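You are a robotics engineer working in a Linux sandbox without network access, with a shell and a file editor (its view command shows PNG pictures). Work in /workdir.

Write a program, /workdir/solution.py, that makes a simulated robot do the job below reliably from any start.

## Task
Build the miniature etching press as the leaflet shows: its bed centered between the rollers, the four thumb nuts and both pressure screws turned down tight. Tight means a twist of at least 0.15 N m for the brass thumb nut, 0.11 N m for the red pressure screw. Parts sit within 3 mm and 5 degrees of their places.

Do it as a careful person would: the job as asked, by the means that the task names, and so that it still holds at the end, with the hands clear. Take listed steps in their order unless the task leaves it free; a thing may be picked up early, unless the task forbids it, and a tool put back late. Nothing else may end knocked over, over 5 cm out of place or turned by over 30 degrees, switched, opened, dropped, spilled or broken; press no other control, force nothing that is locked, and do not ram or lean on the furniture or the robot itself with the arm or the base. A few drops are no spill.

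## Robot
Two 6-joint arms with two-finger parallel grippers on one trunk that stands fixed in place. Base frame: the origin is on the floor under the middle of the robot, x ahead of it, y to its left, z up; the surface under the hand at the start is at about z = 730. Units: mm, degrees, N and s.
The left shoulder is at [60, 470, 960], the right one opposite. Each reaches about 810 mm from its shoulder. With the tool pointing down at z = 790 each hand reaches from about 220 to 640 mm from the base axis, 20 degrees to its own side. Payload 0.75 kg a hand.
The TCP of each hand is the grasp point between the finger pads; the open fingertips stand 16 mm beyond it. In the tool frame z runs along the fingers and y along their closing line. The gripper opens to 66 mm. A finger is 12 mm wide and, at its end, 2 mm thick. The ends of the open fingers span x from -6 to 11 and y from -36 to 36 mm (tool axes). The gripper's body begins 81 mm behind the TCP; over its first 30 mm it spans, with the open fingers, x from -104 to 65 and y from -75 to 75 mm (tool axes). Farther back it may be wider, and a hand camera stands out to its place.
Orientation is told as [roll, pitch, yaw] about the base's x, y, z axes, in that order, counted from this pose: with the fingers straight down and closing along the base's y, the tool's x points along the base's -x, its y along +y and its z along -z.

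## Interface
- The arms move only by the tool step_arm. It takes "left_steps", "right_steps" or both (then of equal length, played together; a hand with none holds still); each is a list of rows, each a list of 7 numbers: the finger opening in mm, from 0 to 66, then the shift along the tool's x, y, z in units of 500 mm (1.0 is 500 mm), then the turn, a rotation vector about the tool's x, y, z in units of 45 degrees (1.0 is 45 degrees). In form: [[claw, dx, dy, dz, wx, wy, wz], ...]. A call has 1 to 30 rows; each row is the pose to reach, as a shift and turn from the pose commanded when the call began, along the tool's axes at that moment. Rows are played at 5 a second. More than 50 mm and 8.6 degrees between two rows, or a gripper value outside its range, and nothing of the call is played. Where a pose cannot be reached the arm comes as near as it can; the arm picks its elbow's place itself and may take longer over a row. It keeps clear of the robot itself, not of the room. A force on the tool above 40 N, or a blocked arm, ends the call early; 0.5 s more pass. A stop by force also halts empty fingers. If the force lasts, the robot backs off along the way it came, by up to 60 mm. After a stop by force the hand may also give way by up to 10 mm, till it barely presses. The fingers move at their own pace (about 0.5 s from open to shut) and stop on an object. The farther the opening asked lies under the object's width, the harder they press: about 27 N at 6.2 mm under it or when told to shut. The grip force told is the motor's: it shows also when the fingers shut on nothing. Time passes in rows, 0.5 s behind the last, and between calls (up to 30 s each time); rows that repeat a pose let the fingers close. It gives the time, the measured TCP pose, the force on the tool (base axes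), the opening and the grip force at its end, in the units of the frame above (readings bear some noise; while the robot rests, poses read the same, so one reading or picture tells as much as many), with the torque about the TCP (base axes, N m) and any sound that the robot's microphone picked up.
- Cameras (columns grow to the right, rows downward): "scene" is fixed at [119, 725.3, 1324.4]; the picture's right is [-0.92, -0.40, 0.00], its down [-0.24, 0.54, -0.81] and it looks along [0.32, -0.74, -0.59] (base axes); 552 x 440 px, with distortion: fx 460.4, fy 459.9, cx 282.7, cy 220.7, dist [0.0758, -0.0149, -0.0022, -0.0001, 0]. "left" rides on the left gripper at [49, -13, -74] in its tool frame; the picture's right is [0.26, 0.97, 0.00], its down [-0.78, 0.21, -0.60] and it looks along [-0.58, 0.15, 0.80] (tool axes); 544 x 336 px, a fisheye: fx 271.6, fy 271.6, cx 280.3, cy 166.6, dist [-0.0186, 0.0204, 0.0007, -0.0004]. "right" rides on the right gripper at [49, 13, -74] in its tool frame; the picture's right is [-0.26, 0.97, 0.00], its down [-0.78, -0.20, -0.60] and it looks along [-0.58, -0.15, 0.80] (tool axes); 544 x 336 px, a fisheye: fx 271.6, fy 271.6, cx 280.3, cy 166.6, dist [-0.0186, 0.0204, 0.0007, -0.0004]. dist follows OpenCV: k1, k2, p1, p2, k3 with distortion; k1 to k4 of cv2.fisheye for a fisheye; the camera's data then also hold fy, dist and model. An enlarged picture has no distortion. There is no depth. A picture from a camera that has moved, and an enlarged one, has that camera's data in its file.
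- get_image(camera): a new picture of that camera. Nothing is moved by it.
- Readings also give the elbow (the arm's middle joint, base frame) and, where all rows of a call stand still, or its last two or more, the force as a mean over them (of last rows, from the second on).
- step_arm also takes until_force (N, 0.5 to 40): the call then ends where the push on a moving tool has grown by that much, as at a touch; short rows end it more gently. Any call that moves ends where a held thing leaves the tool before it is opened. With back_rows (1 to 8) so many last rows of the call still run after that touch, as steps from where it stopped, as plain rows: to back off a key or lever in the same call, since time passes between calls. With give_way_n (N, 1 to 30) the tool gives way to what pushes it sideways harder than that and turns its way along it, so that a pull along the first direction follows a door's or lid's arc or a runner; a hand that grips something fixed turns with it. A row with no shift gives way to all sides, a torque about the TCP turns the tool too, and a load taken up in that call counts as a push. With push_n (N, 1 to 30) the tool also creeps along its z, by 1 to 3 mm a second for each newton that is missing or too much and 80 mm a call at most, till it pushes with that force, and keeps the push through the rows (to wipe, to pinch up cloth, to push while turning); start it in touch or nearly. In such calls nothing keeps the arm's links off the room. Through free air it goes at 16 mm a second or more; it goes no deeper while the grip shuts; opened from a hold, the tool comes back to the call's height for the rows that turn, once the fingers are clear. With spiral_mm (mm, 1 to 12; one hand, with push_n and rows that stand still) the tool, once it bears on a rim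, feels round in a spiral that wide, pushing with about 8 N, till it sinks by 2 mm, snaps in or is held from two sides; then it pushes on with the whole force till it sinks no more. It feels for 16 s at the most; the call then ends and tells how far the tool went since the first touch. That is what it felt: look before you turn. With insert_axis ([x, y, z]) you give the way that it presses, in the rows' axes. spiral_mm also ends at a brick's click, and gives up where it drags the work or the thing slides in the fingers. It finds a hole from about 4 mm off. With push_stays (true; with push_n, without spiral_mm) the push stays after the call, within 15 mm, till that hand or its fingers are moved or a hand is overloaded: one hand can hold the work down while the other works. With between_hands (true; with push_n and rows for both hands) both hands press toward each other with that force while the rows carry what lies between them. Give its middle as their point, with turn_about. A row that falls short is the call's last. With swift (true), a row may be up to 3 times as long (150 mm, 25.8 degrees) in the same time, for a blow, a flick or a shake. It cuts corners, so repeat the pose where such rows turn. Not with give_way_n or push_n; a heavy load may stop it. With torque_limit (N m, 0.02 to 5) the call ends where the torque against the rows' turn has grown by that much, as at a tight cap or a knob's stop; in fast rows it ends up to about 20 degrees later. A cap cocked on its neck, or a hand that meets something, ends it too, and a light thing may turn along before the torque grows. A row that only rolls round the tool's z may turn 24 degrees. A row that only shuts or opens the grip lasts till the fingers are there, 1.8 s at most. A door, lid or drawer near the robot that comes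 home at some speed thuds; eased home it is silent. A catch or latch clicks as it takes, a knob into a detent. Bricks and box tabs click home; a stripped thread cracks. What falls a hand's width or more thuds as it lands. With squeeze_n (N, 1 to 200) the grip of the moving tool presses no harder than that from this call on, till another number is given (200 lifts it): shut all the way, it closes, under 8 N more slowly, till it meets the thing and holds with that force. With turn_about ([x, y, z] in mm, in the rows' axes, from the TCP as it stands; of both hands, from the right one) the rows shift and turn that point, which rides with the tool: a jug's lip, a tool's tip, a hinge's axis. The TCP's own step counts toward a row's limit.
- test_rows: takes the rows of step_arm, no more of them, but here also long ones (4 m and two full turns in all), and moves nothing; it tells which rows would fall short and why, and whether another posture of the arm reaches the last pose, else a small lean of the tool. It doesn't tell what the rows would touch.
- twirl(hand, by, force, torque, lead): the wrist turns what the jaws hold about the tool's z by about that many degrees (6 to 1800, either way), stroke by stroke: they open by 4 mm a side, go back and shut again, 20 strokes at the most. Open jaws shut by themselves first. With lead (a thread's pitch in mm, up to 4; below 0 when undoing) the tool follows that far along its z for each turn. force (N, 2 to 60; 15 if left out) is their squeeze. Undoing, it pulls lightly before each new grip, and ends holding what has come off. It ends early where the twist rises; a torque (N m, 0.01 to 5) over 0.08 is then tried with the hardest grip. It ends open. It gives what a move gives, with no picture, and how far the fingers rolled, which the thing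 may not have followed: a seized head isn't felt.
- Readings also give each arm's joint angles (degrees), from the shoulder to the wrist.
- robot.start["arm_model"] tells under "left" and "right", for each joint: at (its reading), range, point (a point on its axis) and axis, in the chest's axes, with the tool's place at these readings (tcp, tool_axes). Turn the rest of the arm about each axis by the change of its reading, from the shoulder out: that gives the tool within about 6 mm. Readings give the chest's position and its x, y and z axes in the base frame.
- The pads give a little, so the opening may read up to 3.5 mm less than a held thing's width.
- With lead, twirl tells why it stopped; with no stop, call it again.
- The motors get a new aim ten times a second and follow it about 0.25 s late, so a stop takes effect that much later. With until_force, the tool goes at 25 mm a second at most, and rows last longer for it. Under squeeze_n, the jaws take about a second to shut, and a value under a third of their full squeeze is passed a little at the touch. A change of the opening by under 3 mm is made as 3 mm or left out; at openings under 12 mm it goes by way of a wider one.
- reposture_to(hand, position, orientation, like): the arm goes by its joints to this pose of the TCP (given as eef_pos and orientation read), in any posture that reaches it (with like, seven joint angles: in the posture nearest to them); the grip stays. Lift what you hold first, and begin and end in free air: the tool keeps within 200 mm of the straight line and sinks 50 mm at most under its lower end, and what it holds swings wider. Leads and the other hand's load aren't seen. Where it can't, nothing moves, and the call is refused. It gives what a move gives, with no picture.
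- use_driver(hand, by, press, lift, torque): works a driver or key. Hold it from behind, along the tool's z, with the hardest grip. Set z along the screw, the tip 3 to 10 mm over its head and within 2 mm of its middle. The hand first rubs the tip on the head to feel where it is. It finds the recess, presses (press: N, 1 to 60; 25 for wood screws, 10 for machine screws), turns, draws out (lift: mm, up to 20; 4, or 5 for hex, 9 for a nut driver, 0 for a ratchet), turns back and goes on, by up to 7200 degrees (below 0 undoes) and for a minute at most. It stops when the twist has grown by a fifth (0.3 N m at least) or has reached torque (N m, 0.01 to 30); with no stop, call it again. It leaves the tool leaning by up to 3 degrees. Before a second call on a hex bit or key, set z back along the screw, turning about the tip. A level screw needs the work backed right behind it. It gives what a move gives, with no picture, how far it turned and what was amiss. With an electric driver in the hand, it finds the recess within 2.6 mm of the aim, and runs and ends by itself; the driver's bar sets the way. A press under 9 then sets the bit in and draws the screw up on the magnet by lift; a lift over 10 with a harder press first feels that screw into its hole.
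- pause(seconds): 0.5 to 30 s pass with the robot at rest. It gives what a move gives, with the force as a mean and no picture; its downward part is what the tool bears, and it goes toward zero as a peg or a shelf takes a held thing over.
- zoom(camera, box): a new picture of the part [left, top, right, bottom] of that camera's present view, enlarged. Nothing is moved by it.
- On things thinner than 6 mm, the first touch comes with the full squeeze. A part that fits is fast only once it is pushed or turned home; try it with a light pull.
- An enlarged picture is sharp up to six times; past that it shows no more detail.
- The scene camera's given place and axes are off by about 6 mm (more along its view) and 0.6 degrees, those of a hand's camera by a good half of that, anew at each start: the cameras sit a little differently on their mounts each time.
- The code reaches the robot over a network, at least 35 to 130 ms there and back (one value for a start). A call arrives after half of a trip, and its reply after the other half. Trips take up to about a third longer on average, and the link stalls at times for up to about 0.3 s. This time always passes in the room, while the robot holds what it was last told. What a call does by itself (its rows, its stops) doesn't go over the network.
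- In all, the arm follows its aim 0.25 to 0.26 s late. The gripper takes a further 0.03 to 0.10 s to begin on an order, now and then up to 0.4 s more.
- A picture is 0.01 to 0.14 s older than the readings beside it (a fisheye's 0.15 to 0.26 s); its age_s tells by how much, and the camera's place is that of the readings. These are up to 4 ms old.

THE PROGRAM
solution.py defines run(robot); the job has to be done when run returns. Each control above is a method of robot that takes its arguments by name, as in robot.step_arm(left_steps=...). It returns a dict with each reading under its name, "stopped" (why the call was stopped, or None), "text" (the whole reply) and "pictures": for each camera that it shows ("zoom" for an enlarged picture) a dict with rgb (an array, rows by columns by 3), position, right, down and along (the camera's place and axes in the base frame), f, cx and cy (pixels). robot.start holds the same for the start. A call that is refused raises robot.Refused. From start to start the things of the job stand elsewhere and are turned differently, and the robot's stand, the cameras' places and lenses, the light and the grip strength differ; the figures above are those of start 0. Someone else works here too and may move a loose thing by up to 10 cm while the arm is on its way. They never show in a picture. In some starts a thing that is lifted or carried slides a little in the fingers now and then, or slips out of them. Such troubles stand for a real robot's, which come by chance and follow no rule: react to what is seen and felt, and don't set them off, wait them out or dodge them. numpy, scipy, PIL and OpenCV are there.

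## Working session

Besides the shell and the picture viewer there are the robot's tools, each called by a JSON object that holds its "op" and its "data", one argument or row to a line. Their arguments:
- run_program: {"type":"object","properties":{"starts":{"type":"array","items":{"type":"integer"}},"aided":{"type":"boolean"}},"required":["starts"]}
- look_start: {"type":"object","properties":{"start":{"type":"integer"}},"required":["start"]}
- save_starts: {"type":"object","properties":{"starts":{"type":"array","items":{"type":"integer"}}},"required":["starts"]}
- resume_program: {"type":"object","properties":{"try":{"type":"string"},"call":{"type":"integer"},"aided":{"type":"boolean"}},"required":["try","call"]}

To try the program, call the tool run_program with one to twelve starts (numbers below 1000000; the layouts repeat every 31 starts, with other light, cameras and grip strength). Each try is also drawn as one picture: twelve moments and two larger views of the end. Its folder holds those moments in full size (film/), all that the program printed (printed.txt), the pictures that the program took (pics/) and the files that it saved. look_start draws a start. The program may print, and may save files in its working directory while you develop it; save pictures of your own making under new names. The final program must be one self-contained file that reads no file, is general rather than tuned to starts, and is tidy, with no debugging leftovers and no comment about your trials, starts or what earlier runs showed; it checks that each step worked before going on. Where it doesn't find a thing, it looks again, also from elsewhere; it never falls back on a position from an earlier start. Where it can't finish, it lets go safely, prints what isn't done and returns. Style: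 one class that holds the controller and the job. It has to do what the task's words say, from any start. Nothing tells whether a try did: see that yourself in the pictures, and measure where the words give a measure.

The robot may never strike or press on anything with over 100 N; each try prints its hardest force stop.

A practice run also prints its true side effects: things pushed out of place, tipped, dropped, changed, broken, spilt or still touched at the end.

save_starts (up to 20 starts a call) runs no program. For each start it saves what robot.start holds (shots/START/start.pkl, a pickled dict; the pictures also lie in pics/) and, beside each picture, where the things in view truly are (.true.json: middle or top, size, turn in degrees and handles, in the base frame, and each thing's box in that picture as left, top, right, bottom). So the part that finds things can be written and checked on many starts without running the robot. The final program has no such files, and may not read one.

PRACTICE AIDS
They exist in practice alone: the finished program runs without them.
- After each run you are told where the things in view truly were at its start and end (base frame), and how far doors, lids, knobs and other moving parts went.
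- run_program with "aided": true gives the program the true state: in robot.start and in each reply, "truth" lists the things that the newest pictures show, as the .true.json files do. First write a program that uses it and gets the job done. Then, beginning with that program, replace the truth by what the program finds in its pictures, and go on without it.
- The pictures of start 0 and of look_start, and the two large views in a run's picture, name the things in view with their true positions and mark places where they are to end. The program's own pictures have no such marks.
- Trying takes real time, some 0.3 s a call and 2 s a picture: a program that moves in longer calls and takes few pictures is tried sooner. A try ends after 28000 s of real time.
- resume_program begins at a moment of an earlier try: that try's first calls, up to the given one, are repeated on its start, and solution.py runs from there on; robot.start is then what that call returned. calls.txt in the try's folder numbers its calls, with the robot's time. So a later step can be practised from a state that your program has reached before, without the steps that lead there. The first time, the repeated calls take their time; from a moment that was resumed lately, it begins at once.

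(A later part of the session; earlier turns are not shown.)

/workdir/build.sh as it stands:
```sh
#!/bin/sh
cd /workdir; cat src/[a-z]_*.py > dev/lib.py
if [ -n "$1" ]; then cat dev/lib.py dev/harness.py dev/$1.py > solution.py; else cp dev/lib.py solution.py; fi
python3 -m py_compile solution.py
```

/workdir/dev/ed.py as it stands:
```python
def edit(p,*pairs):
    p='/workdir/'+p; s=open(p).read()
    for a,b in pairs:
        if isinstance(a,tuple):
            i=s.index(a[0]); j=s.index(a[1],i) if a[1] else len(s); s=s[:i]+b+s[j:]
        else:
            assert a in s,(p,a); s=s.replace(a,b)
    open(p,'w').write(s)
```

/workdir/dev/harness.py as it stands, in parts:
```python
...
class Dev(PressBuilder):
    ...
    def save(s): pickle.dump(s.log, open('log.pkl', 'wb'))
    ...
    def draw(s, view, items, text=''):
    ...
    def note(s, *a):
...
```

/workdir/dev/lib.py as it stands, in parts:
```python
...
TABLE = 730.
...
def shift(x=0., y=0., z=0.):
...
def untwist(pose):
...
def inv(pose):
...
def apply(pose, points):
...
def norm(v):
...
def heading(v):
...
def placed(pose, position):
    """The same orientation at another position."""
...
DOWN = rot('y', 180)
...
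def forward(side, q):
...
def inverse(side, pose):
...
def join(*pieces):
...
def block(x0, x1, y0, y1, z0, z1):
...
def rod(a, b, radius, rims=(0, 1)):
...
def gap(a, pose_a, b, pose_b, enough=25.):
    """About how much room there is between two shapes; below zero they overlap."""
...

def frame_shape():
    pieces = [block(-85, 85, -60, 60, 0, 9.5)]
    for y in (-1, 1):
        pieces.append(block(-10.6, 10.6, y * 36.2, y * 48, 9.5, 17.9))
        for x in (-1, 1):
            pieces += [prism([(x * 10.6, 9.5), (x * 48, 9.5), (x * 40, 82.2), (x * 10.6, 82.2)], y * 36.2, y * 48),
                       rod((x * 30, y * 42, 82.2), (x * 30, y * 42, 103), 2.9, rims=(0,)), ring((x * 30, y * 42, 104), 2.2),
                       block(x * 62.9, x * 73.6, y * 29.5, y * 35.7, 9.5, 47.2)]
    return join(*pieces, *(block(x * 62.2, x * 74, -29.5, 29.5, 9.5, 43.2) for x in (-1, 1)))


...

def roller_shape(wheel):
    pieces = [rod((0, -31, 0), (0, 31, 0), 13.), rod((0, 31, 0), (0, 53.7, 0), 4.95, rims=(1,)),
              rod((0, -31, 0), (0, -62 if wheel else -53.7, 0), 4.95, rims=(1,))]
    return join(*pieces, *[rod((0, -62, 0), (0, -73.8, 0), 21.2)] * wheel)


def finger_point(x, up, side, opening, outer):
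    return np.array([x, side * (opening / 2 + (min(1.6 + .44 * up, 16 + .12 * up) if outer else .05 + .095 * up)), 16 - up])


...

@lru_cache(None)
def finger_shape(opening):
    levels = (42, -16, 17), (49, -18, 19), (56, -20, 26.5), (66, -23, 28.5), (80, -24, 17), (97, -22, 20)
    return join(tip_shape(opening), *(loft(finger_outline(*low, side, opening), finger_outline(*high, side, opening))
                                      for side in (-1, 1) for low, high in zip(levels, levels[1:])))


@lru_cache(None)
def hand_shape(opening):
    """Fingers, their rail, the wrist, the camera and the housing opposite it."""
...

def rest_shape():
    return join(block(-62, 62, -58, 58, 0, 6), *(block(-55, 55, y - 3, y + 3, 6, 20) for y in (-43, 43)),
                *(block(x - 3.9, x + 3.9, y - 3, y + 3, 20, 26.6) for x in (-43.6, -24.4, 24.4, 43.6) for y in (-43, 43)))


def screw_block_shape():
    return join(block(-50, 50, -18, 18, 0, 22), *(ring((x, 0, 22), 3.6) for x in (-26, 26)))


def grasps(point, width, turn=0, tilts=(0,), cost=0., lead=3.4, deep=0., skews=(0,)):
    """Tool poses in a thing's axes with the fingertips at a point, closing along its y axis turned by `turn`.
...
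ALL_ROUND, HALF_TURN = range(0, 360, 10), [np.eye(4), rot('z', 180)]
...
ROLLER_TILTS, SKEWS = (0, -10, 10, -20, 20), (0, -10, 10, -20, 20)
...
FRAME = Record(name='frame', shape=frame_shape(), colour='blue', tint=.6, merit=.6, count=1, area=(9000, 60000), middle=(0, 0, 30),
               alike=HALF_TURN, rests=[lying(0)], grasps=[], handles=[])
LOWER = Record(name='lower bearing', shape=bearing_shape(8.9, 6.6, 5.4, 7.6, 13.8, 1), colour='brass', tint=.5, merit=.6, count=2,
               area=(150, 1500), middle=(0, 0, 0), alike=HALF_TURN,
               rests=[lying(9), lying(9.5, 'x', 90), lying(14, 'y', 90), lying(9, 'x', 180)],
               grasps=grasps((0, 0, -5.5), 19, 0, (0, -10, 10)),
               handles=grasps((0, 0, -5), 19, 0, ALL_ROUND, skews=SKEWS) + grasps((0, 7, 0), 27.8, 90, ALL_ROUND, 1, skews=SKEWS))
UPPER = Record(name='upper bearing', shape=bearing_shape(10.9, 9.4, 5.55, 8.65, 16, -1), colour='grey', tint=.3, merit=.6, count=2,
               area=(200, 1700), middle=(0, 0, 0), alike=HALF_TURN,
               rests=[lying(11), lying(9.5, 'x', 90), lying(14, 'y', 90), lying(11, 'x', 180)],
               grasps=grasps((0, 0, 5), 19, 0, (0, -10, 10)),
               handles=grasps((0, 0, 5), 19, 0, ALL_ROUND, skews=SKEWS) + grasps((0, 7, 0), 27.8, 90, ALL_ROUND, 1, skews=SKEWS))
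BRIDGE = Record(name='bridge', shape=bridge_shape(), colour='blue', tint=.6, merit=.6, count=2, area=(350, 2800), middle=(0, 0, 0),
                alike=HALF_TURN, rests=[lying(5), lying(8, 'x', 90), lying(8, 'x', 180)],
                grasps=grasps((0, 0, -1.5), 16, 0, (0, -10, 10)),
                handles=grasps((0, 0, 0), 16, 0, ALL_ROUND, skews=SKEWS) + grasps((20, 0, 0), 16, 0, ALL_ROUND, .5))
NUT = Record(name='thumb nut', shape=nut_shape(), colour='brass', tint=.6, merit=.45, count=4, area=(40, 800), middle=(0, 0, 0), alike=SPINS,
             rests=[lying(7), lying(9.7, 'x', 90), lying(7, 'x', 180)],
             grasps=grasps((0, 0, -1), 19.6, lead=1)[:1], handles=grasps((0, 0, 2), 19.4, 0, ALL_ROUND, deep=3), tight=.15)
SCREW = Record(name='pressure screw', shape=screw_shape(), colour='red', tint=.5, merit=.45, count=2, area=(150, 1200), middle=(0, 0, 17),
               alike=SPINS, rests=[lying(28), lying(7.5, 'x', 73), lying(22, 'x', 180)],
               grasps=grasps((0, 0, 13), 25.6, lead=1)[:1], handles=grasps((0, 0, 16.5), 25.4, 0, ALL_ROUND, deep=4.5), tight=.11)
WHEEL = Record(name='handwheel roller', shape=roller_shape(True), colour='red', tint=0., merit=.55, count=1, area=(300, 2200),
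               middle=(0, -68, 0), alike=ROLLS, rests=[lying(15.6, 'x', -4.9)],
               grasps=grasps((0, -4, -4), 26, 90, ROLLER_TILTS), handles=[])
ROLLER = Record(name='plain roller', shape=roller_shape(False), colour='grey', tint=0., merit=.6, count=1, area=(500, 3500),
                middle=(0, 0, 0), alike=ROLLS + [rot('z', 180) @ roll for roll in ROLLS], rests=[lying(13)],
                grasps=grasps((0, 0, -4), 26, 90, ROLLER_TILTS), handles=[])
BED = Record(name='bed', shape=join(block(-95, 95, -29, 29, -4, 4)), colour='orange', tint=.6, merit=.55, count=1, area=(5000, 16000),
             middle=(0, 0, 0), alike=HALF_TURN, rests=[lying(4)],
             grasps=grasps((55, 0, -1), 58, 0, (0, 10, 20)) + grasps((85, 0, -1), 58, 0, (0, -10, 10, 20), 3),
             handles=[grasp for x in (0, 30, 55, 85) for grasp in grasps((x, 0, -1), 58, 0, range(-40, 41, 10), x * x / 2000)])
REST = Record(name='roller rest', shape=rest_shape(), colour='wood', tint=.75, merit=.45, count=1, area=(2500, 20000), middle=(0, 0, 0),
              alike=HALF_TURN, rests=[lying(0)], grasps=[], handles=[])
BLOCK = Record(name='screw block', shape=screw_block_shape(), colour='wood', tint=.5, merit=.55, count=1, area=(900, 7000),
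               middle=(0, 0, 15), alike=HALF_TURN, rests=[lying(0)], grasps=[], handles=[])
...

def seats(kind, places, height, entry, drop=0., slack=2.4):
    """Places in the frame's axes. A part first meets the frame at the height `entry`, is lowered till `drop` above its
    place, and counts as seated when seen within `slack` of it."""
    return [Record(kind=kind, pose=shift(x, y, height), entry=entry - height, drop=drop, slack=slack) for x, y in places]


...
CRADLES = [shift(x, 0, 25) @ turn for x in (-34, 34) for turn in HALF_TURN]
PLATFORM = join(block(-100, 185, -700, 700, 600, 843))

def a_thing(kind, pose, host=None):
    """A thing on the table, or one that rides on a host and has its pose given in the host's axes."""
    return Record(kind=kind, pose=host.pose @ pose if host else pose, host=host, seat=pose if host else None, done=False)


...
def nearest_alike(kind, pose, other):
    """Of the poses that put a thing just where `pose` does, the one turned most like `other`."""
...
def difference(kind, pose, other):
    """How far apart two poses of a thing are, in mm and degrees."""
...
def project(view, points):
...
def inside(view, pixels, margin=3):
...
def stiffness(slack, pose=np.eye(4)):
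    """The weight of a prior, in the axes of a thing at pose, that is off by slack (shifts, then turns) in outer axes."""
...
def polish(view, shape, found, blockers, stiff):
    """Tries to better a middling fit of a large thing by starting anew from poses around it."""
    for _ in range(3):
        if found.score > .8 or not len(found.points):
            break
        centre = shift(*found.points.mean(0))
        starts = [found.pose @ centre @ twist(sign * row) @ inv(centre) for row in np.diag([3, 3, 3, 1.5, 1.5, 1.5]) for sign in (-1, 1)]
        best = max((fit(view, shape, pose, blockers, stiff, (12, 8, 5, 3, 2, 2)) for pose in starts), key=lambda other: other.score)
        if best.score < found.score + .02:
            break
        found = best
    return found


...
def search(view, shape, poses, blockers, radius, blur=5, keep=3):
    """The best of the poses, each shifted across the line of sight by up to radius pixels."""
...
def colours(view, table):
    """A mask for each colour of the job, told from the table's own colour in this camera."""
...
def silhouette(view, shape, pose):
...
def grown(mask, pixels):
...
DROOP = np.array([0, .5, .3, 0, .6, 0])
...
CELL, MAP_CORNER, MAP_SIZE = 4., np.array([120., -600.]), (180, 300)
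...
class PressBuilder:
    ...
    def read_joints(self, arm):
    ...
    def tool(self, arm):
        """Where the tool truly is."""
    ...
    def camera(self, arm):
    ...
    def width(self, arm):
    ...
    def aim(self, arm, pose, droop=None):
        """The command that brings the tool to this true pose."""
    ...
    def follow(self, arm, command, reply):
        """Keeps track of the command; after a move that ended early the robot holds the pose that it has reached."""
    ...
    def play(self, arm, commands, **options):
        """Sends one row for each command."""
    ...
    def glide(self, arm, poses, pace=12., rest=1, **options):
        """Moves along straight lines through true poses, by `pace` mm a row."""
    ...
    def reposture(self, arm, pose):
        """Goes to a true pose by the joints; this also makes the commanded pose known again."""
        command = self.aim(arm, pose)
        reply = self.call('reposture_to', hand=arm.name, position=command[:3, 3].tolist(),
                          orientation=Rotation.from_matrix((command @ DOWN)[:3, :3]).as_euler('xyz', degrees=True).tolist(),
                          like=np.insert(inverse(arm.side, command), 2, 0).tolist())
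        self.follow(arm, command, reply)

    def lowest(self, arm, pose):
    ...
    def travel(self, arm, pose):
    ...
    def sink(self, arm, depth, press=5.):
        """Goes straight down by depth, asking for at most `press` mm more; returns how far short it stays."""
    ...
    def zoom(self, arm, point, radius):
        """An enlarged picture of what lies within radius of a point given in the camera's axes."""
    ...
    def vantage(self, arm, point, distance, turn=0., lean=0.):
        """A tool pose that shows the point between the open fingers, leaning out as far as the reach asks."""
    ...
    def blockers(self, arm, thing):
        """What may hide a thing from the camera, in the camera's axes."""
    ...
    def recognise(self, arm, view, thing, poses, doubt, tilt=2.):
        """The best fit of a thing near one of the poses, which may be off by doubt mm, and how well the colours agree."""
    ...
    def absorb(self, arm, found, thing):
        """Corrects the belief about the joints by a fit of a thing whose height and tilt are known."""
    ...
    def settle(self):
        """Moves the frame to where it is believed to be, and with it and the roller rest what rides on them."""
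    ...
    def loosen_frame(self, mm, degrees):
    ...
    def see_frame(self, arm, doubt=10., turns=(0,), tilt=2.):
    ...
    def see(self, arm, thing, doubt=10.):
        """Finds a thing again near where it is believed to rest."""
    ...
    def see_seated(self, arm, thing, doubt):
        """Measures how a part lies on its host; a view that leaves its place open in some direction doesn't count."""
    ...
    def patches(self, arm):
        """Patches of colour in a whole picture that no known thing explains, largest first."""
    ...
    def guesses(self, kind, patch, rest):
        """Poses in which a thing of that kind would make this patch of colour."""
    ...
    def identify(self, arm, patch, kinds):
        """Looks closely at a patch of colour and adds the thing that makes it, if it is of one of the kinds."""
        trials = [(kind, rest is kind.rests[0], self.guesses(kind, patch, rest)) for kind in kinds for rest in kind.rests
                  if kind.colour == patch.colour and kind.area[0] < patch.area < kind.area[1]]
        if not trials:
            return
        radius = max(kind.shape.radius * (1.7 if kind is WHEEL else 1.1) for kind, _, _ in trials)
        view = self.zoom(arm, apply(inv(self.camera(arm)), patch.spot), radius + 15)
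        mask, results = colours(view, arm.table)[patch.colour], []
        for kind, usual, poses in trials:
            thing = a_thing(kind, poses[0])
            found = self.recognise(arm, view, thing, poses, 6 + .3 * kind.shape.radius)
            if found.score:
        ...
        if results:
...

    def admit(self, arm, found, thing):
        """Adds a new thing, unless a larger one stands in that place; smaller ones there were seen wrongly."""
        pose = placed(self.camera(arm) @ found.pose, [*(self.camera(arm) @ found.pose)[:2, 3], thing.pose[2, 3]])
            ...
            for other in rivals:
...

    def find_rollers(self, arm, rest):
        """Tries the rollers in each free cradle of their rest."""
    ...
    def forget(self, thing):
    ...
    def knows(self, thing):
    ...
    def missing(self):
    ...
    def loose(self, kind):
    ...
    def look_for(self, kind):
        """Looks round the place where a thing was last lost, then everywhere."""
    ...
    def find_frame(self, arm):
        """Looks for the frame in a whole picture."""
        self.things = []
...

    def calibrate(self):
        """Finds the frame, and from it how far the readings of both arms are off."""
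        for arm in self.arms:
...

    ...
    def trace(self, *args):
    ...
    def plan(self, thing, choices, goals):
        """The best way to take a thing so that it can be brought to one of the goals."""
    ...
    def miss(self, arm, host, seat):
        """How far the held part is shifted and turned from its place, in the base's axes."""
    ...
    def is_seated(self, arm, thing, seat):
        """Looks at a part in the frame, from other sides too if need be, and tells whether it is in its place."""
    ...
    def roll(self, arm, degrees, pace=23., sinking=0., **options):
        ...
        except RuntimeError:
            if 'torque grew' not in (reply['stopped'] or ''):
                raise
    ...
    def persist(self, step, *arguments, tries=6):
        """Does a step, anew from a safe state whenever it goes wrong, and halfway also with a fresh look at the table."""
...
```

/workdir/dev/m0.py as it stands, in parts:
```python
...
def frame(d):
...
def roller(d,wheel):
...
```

```bash
cd /workdir; cat > /tmp/e.py <<'E'
exec(open('dev/ed.py').read())
edit('src/b_shape.py',
(('def roller_shape(wheel):','def finger_point'),'''def roller_shape(wheel, x=0., z=0.):
    rods = [(-31, 31, 13., (0, 1)), (31, 53.7, 4.95, (1,)), (-31, -62 if wheel else -53.7, 4.95, (1,))] + [(-62, -73.8, 21.2, (0, 1))] * wheel
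    return join(*(rod((x, start, z), (x, end, z), radius, rims) for start, end, radius, rims in rods))


'''),
(('def rest_shape():','def screw_block_shape'),'''@lru_cache(None)
def rest_shape(*cradles):
    """The rollers' rest, with a roller in each of the cradles that are given by their x."""
    return join(block(-62, 62, -58, 58, 0, 6), *(block(-55, 55, y - 3, y + 3, 6, 20) for y in (-43, 43)),
                *(block(x - 3.9, x + 3.9, y - 3, y + 3, 20, 26.6) for x in (-43.6, -24.4, 24.4, 43.6) for y in (-43, 43)),
                *(roller_shape(x < 0, x, CRADLE) for x in cradles))


'''),
('def frame_shape():','CRADLE = 25.\n\n\ndef frame_shape():'),
("grasps=grasps((0, -4, -4), 26, 90, ROLLER_TILTS), handles=[])","grasps=grasps((0, -4, -4), 26, 90, ROLLER_TILTS), handles=[], cradle=-34)"),
("grasps=grasps((0, 0, -4), 26, 90, ROLLER_TILTS), handles=[])","grasps=grasps((0, 0, -4), 26, 90, ROLLER_TILTS), handles=[], cradle=34)"),
("colour='wood', tint=.75, merit=.45, count=1, area=(2500, 20000), middle=(0, 0, 0),\n              alike=HALF_TURN,","colour='wood', tint=.4, merit=.5, count=1, area=(2500, 20000), middle=(0, 0, 0),\n              alike=[np.eye(4)],"),
(('def seats(kind','PLATFORM ='),'''def seats(kind, places, height, entry, drop=0., slack=(2.4, 2.4, 2.4)):
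    """Places in the frame's axes. A part first meets the frame at the height `entry`, is lowered till `drop` above its
    place, and counts as seated when seen within `slack` of it."""
    return [Record(kind=kind, pose=shift(x, y, height), entry=entry - height, drop=drop, slack=slack) for x, y in places]


MIDDLE, SIDES, STUDS = [(0, 0)], [(0, -42), (0, 42)], [(30, 42), (-30, 42), (30, -42), (-30, -42)]
LAID = (seats(LOWER, SIDES, 26.9, 91.2) + seats(WHEEL, MIDDLE, 29.6, 49) + seats(BED, MIDDLE, 47.2, 51.3, slack=(1.8, 2.4, 2.4))
        + seats(ROLLER, MIDDLE, 64.2, 66, 1, (7, 2.2, 2.4)) + seats(UPPER, SIDES, 67.6, 93.2, 7) + seats(BRIDGE, SIDES, 87.2, 109))
SCREWED = seats(NUT, STUDS, 99.1, 111, 7, (3, 3, 3.2)) + seats(SCREW, SIDES, 101, 117.2, 6.5, (3, 3, 3.2))
HOLES = seats(SCREW, [(-26, 0), (26, 0)], 28, 44, 1)
'''),
("return Record(kind=kind, pose=host.pose","return Record(kind=kind, shape=kind.shape, pose=host.pose"),
)
edit('src/c_vis.py',
('''    """Tries to better a middling fit of a large thing by starting anew from poses around it."""
''','''    """Tries to better a middling fit by starting anew from poses around it."""
    turn = min(160 / shape.radius, 8)
'''),
("np.diag([3, 3, 3, 1.5, 1.5, 1.5])","np.diag([3, 3, 3, turn, turn, turn])"),
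)
edit('src/d_core.py',
(('''        command = self.aim(arm, pose)
        reply = self.call('reposture_to\'''','    def lowest'),'''        command = self.aim(arm, pose)
        try:
            reply = self.call('reposture_to', hand=arm.name, position=command[:3, 3].tolist(),
                              orientation=Rotation.from_matrix((command @ DOWN)[:3, :3]).as_euler('xyz', degrees=True).tolist(),
                              like=np.insert(inverse(arm.side, command), 2, 0).tolist())
        except self.robot.Refused:
            self.glide(arm, joint_way(arm.side, self.tool(arm), pose)[1:], 30)
        else:
            self.follow(arm, command, reply)

'''),
('''            way = np.linspace(inverse(arm.side, start), inverse(arm.side, goal), 9)
            if min(self.lowest(arm, forward(arm.side, q)) for q in way) > level - 8:''','''            if min(self.lowest(arm, p) for p in joint_way(arm.side, start, goal)) > level - 8:'''),
('''        self.bare = np.zeros(MAP_SIZE, bool)
''','''        self.bare = np.zeros(MAP_SIZE, bool)
        for arm in self.arms:
            arm.command = forward(arm.side, self.read_joints(arm) - DROOP)
'''),
)
edit('src/a_geo.py',
('''

# ---------------------------------------------------------------- shapes made''','''

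def joint_way(side, start, goal):
    return [forward(side, q) for q in np.linspace(inverse(side, start), inverse(side, goal), 13)]


# ---------------------------------------------------------------- shapes made'''))
edit('src/e_look.py',
('''            elif other is not thing and other.pose is not None and (
                    thing.pose is None or norm(other.pose[:3, 3] - thing.pose[:3, 3]) < 200):''','''            elif other is not thing and not (thing.kind is REST and other.host is thing) and norm((other.pose - thing.pose)[:3, 3]) < 200:'''),
("shape, back, blockers = thing.kind.shape, inv","shape, back, blockers = thing.shape, inv"),
('''        if fits and thing is self.frame:
            found = polish(view, shape, found, blockers, stiffness((10, 10, 4, 2, 2, 4), inv(back) @ found.pose))''','''        if fits and (thing is self.frame or found.score < .65 and self.knows(thing) and not thing.host):
            found = polish(view, shape, found, blockers, stiffness((10, 10, 4, 2, 2, 4), inv(back) @ found.pose))'''),
('''        if thing.host:
            if self.see(arm, thing.host, doubt):
                return self.see_seated(arm, thing, 4. if thing.host is self.frame else 1.)
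            return thing.host is self.frame and self.see_seated(arm, thing, 6.)
''','''        if thing.host is self.frame:
            return self.see_seated(arm, thing, 4. if self.see(arm, self.frame, doubt) else 6.)
        if thing.host:
            return self.see(arm, thing.host, doubt)
        if thing.kind is REST:
            thing.shape = rest_shape(*(other.kind.cradle for other in self.things if other.host is thing))
'''),
('''        """Measures how a part lies on its host;''','''        """Measures how a part lies in the frame;'''),
("        if seen and thing.host is self.frame:\n","        if seen:\n"),
(('    def identify','    def forget'),'''    def loads(self, kind):
        """The sets of rollers that may lie on a thing of that kind, the fullest first."""
        rollers = [roller for roller in self.missing() if kind is REST and roller in (WHEEL, ROLLER)]
        return [load for count in (2, 1, 0) for load in combinations(rollers, count)]

    def identify(self, arm, patch, kinds):
        """Looks closely at a patch of colour and adds the thing that makes it, if it is of one of the kinds."""
        trials = [(kind, load, rest is kind.rests[0] and load == self.loads(kind)[0], self.guesses(kind, patch, rest))
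                  for kind in kinds if kind.colour == patch.colour and kind.area[0] < patch.area < kind.area[1]
                  for rest in kind.rests for load in self.loads(kind)]
        if not trials:
            return
        radius = max(kind.shape.radius * (1.7 if kind is WHEEL else 1.1) for kind, *_ in trials)
        view = self.zoom(arm, apply(inv(self.camera(arm)), patch.spot), radius + 15)
        mask, results = colours(view, arm.table)[patch.colour], []
        for kind, load, usual, poses in trials:
            thing = a_thing(kind, poses[0])
            if load:
                thing.shape = rest_shape(*(roller.cradle for roller in load))
            found = self.recognise(arm, view, thing, poses, 6 + .3 * kind.shape.radius)
            if found.score:
                body, seen = silhouette(view, thing.shape, found.pose), self.camera(arm) @ found.pose
                thing.pose = min(poses, key=lambda pose: norm(untwist(inv(pose) @ seen)[3:]) + abs(pose[2, 3] - seen[2, 3]))
                found.inside = (mask & body).sum() / ((mask & grown(body, 20)).sum() + 1)
                results.append((found.good * found.score * found.inside * (1 if usual else .85), found, thing, load))
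        if results:
            merit, found, thing, load = max(results, key=lambda result: result[0])
            self.trace(arm, view, found, thing, patch, results)
            if merit > thing.kind.merit and found.whole > .7 and len(found.points) > 40 and self.admit(arm, found, thing):
                self.things += [a_thing(roller, shift(roller.cradle, 0, CRADLE), thing) for roller in load]

    def admit(self, arm, found, thing):
        """Adds a new thing, unless a larger one stands in that place; smaller ones there were seen wrongly."""
        pose = placed(self.camera(arm) @ found.pose, [*(self.camera(arm) @ found.pose)[:2, 3], thing.pose[2, 3]])
        rivals = [other for other in self.things if other.host is not self.frame and {other.kind.name, thing.kind.name} != {SCREW.name, BLOCK.name}
                  and norm((other.pose - pose)[:3, 3]) < 200 and gap(thing.shape, pose, other.kind.shape, other.pose, 1) < -2]
        if any(other.kind.shape.radius >= thing.kind.shape.radius for other in rivals):
            return False
        for other in rivals:
            self.forget(other)
        self.absorb(arm, found, thing)
        self.things.append(thing)
        return True

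'''),
('''if kind not in (WHEEL, ROLLER) or kind.name in self.last_places])
        for rest in self.loose(REST) if WHEEL in self.missing() or ROLLER in self.missing() else ():
            if inside(arm.lens, project(arm.lens, apply(inv(self.camera(arm)), rest.pose[:3, 3])), 50)[0] and self.see(arm, rest):
                self.find_rollers(arm, rest)
''','''if kind not in (WHEEL, ROLLER) or self.loose(REST)])
'''),
('''        place = self.last_places.get(kind.name, self.middle)
''','''        for rest in self.loose(REST) if kind in (WHEEL, ROLLER) else ():
            self.forget(rest)
            self.last_places.setdefault(kind.name, rest.pose[:2, 3])
        place = self.last_places.get(kind.name, self.middle)
'''),
(('    def find_frame','    def calibrate(self)'),'''    def find_frame(self, arm):
        """Looks for the frame in a whole picture."""
        known, self.things = self.things, []
        patches, self.things = self.patches(arm), known
        for patch in patches:
            if patch.colour == FRAME.colour and patch.area > FRAME.area[0] / 2:
                before, self.belief[12:] = self.belief[12:].copy(), [*self.guesses(FRAME, patch, FRAME.rests[0])[0][:2, 3], 0]
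                self.loosen_frame(60, 30)
                self.settle()
                if self.see_frame(arm, 50, range(-60, 61, 8), 8):
                    return True
                self.belief[12:] = before
                self.settle()
        return False

    def view_frame(self, arm):
        """Looks at the frame from well above, wherever it has got to."""
        self.travel(arm, self.vantage(arm, apply(self.frame.pose, [0, 0, 40]), 310, -25 * arm.side))
        self.loosen_frame(10, 5)
        if not (self.see_frame(arm, 30, (-8, 0, 8), 4) or self.find_frame(arm)):
            raise RuntimeError("the frame can't be found")

'''),
('''                if self.see_frame(arm, 70, range(-12, 13, 6), 8) if self.frame else self.find_frame(arm):
                    break
''','''                if self.see_frame(arm, 70, range(-12, 13, 6), 8) if self.things else self.find_frame(arm):
                    self.things, self.middle = [self.frame], self.frame.pose[:2, 3]
                    break
            else:
                raise RuntimeError("the frame can't be found")
'''),
('''        """Finds the frame, and from it how far the readings of both arms are off."""
''','''        """Finds the frame, and from it how far the readings of both arms are off."""
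        self.things = []
'''),
)
edit('src/d_core.py',("self.things, self.frame, self.middle, self.last_places = [], None, None, {}","self.things, self.frame, self.middle, self.last_places = [], a_thing(FRAME, shift(z=TABLE)), None, {}"))
edit('src/a_geo.py',("from itertools import product","from itertools import combinations, product"))
edit('src/f_plan.py',
('''        for _ in range(16):
            way =''','''        for _ in range(16):
            for kind in self.missing():
                self.look_for(kind)
            way ='''),
('''        if abs(self.width(arm) - plan.width + 1) > 3:
''','''        if abs(self.width(arm) - plan.width + 1) > 3:
            if thing.host is not self.frame:
                self.forget(thing)
'''),
('''                for height in max(seat.entry - 4, seat.drop), seat.drop:
                    short = self.sink(arm, self.miss(arm, host, seat)[2] - height, 3)
                    if short > 1.8:
                        break
                else:
                    return
''','''                if self.lower_in(arm, host, seat):
                    return
'''),
('''    def insert(self''','''    def lower_in(self, arm, host, seat):
        """Lowers the held part lightly; the plain roller and the upper bearings have to pass each other's ends."""
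        for height in sorted({max(seat.entry - 4, seat.drop), seat.drop}, reverse=True):
            if seat.kind is UPPER and height == seat.drop:
                self.play(arm, [shift(y=2.5 * np.sign(seat.pose[1, 3])) @ arm.command])
            if self.sink(arm, self.miss(arm, host, seat)[2] - height, 3) > 1.8:
                return False
        return seat.kind is not ROLLER or abs(self.miss(arm, host, seat)[1]) < .8

    def insert(self'''),
('''                off, turned = difference(seat.kind, thing.seat, seat.pose)
                self.note('seated', seat.kind.name, off, turned, untwist(inv(nearest_alike(seat.kind, seat.pose, thing.seat)) @ thing.seat))
                if off < seat.slack and turned < 3.5:
''','''                if norm((thing.seat - seat.pose)[:3, 3] / seat.slack) < 1 and difference(seat.kind, thing.seat, seat.pose)[1] < 3.5:
'''),
)
edit('src/g_job.py',
('''            if 'torque grew' not in (reply['stopped'] or ''):
                raise
        return bool(reply['stopped'])''','''            if not re.search('torque grew|left the tool', reply['stopped'] or ''):
                raise
        return 'torque grew' in (reply['stopped'] or '')'''),
("            if len(twists) == 4:\n","            if len(twists) == 3:\n"),
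("return len(twists) == 4 and np.mean(twists[1:]) > 1.15 * kind.tight","return len(twists) == 3 and np.mean(sorted(twists)[1:]) > 1.15 * kind.tight"),
('''                if attempt == 3 and self.frame and not any(arm.held for arm in self.arms):''','''                if attempt == 2 and self.things:
                    self.view_frame(self.right if self.left.held else self.left)
                if attempt == 3 and self.things and not any(arm.held for arm in self.arms):'''),
)
edit('dev/harness.py',
('''    def trace(s, arm, view, found, thing, patch):
''','''    def trace(s, arm, view, found, thing, patch, results):
        if thing.kind is REST: s.note(s.n, 'rest options', [('%.2f %.2f' % (r[0], r[1].score), [k.cradle for k in r[3]]) for r in results if r[2].kind is REST])
'''),
("s.draw(view, [(thing.kind.shape, found.pose, s.blockers(arm, thing))], t)\n    def absorb","s.draw(view, [(thing.shape, found.pose, s.blockers(arm, thing))], t)\n    def absorb"),
("s.draw(view, [(thing.kind.shape, f.pose,","s.draw(view, [(thing.shape, f.pose,"),
('''    def mark(s, name):''','''    def is_seated(s, arm, thing, seat):
        r = super().is_seated(arm, thing, seat)
        s.note(s.n, 'seated', r, seat.kind.name, (thing.seat - seat.pose)[:3, 3], '%.1f' % difference(seat.kind, thing.seat, seat.pose)[1]); return r
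    def tighten(s, arm, kind, opening):
        s.tw = []; r = super().tighten(arm, kind, opening)
        s.note(s.n, 'tighten', r, kind.name, opening, 'idle', np.array(s.tw[:3]), np.array(s.tw[3:]) - np.mean(s.tw[:3])); return r
    def twist_by(s, arm, degrees):
        r = super().twist_by(arm, degrees); s.tw.append(r); return r
    def mark(s, name):'''),
)
E
python3 /tmp/e.py; cat > dev/x16.py <<'E'
def run(robot):
    s=Dev(robot)
    try:
        s.persist(s.calibrate); s.persist(s.survey)
        print('missing',[k.name for k in s.missing()],'t',s.reading['t'])
        truth=robot.start.get('truth') or []
        for t in s.things:
            c=[(norm(np.array(u['centre'][:2])-t.pose[:2,3]),u) for u in s.seen.values()]
            d,u=min(c,key=lambda x:x[0])
            s.note('TRUTH',t.kind.name,u['name'],t.pose[:3,3],np.array(u['centre'])-t.pose[:3,3],'%.0f'%heading(t.pose[:2,0]),u.get('yaw'))
    except RuntimeError as e: print('gave up',e)
    finally: s.save()
_c=Dev.call
def call(s,control,**kw):
    r=_c(s,control,**kw)
    for u in r.get('truth') or []: s.__dict__.setdefault('seen',{})[(u['name'],tuple(np.round(u['centre'][:2],-1)))]=u
    return r
Dev.call=call
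E
./build.sh x16 && echo ok; grep -n "CRADLES\|self.frame else\|if self.frame" dev/lib.py; python3 - <<'E'
import json,glob
d=json.load(open(glob.glob('/workdir/shots/4/**/*scene.true.json',recursive=True)[0])); print(str(d)[:600])
E
```

```text
ok
844:        noise = np.linalg.inv(found.information) + np.diag([.15] * 3 + [.1 if thing is self.frame else 1.5] * 3) ** 2
893:                return self.see_seated(arm, thing, 4. if thing.host is self.frame else 1.)
1016:            things = [a_thing(kind, cradle, rest) for cradle in CRADLES if kind in self.missing() and not any(
1092:                if self.see_frame(arm, 70, range(-12, 13, 6), 8) if self.frame else self.find_frame(arm):
1343:            tools = grasps((68.1 if self.frame.pose[0, 3] + way[0] < TOW_END - 1 else -68.1, 0, 32), 26, 90, (0, -10, 10))
{'time_s': 0.0, 'things': [{'name': 'handwheel roller', 'centre': [406.0, -129.0, 755.0], 'size': [128.0, 44.0, 44.0], 'yaw': -123.0, 'tilt': 9, 'foot_top_z': [730.0, 780.0], 'box': [349, 264, 380, 324]}, {'name': 'miniature press bed', 'centre': [385.0, 214.0, 734.0], 'size': [58.0, 190.0, 8.0], 'yaw': -59.0, 'tilt': 0, 'foot_top_z': [730.0, 738.0], 'box': [256, 176, 331, 222]}, {'name': 'plain steel roller', 'centre': [469.0, -157.0, 755.0], 'size': [108.0, 26.0, 26.0], 'yaw': -123.0, 'tilt': 9, 'foot_top_z': [740.0, 770.0], 'box': [400, 270, 420, 317]}, {'name': 'brass lower bearing', 'centTraceback (most recent call last):
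  File "/tmp/e.py", line 64, in <module>
    edit('src/a_geo.py',
    ~~~~^^^^^^^^^^^^^^^^
    ('''
    ^^^^
    ...<6 lines>...
    
    
    # ---------------------------------------------------------------- shapes made'''))
    ^^^^^^^^^^^^^^^^^^^^^^^^^^^^^^^^^^^^^^^^^^^^^^^^^^^^^^^^^^^^^^^^^^^^^^^^^^^^^^^^^^^
  File "<string>", line 7, in edit
AssertionError: ('/workdir/src/a_geo.py', '\n\n# ---------------------------------------------------------------- shapes made')
```

```bash
cd /workdir; cat >> src/a_geo.py <<'E'


def joint_way(side, start, goal):
    return [forward(side, q) for q in np.linspace(inverse(side, start), inverse(side, goal), 13)]
E
python3 - <<'E'
s=open('/tmp/e.py').read()
i=s.index("edit('src/e_look.py'")
open('/tmp/e2.py','w').write("exec(open('dev/ed.py').read())\n"+s[i:])
E
python3 /tmp/e2.py && ./build.sh x16 && echo ok; grep -n "CRADLES\|self.frame else\|if self.frame" dev/lib.py; tail -12 src/a_geo.py; head -4 src/b_shape.py
```

```text
ok
847:        noise = np.linalg.inv(found.information) + np.diag([.15] * 3 + [.1 if thing is self.frame else 1.5] * 3) ** 2
1357:            tools = grasps((68.1 if self.frame.pose[0, 3] + way[0] < TOW_END - 1 else -68.1, 0, 32), 26, 90, (0, -10, 10))
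    w, upper = wrist(side, pose), norm(UPPER_ARM)
    crook = np.arctan2(UPPER_ARM[0], UPPER_ARM[2])
    bend = np.arccos(np.clip((w @ w - upper ** 2 - FOREARM ** 2) / (2 * upper * FOREARM), -1, 1))
    lean = np.arctan2(np.hypot(w[0], w[1]), w[2]) - np.arctan2(FOREARM * np.sin(bend), upper + FOREARM * np.cos(bend))
    rest = (rot('z', heading(w)) @ rot('y', np.degrees(lean + bend))).T @ pose
    return np.array([-side * heading(w), np.degrees(lean - crook), np.degrees(bend + crook), -side * heading(rest[:2, 2]),
                     angle(rest[:3, 2], UP), -side * heading([-rest[2, 0], rest[2, 1]])])



def joint_way(side, start, goal):
    return [forward(side, q) for q in np.linspace(inverse(side, start), inverse(side, goal), 13)]

# ---------------------------------------------------------------- shapes made of convex pieces

def piece(corners=None, lines=(), rings=(), rods=()):
```

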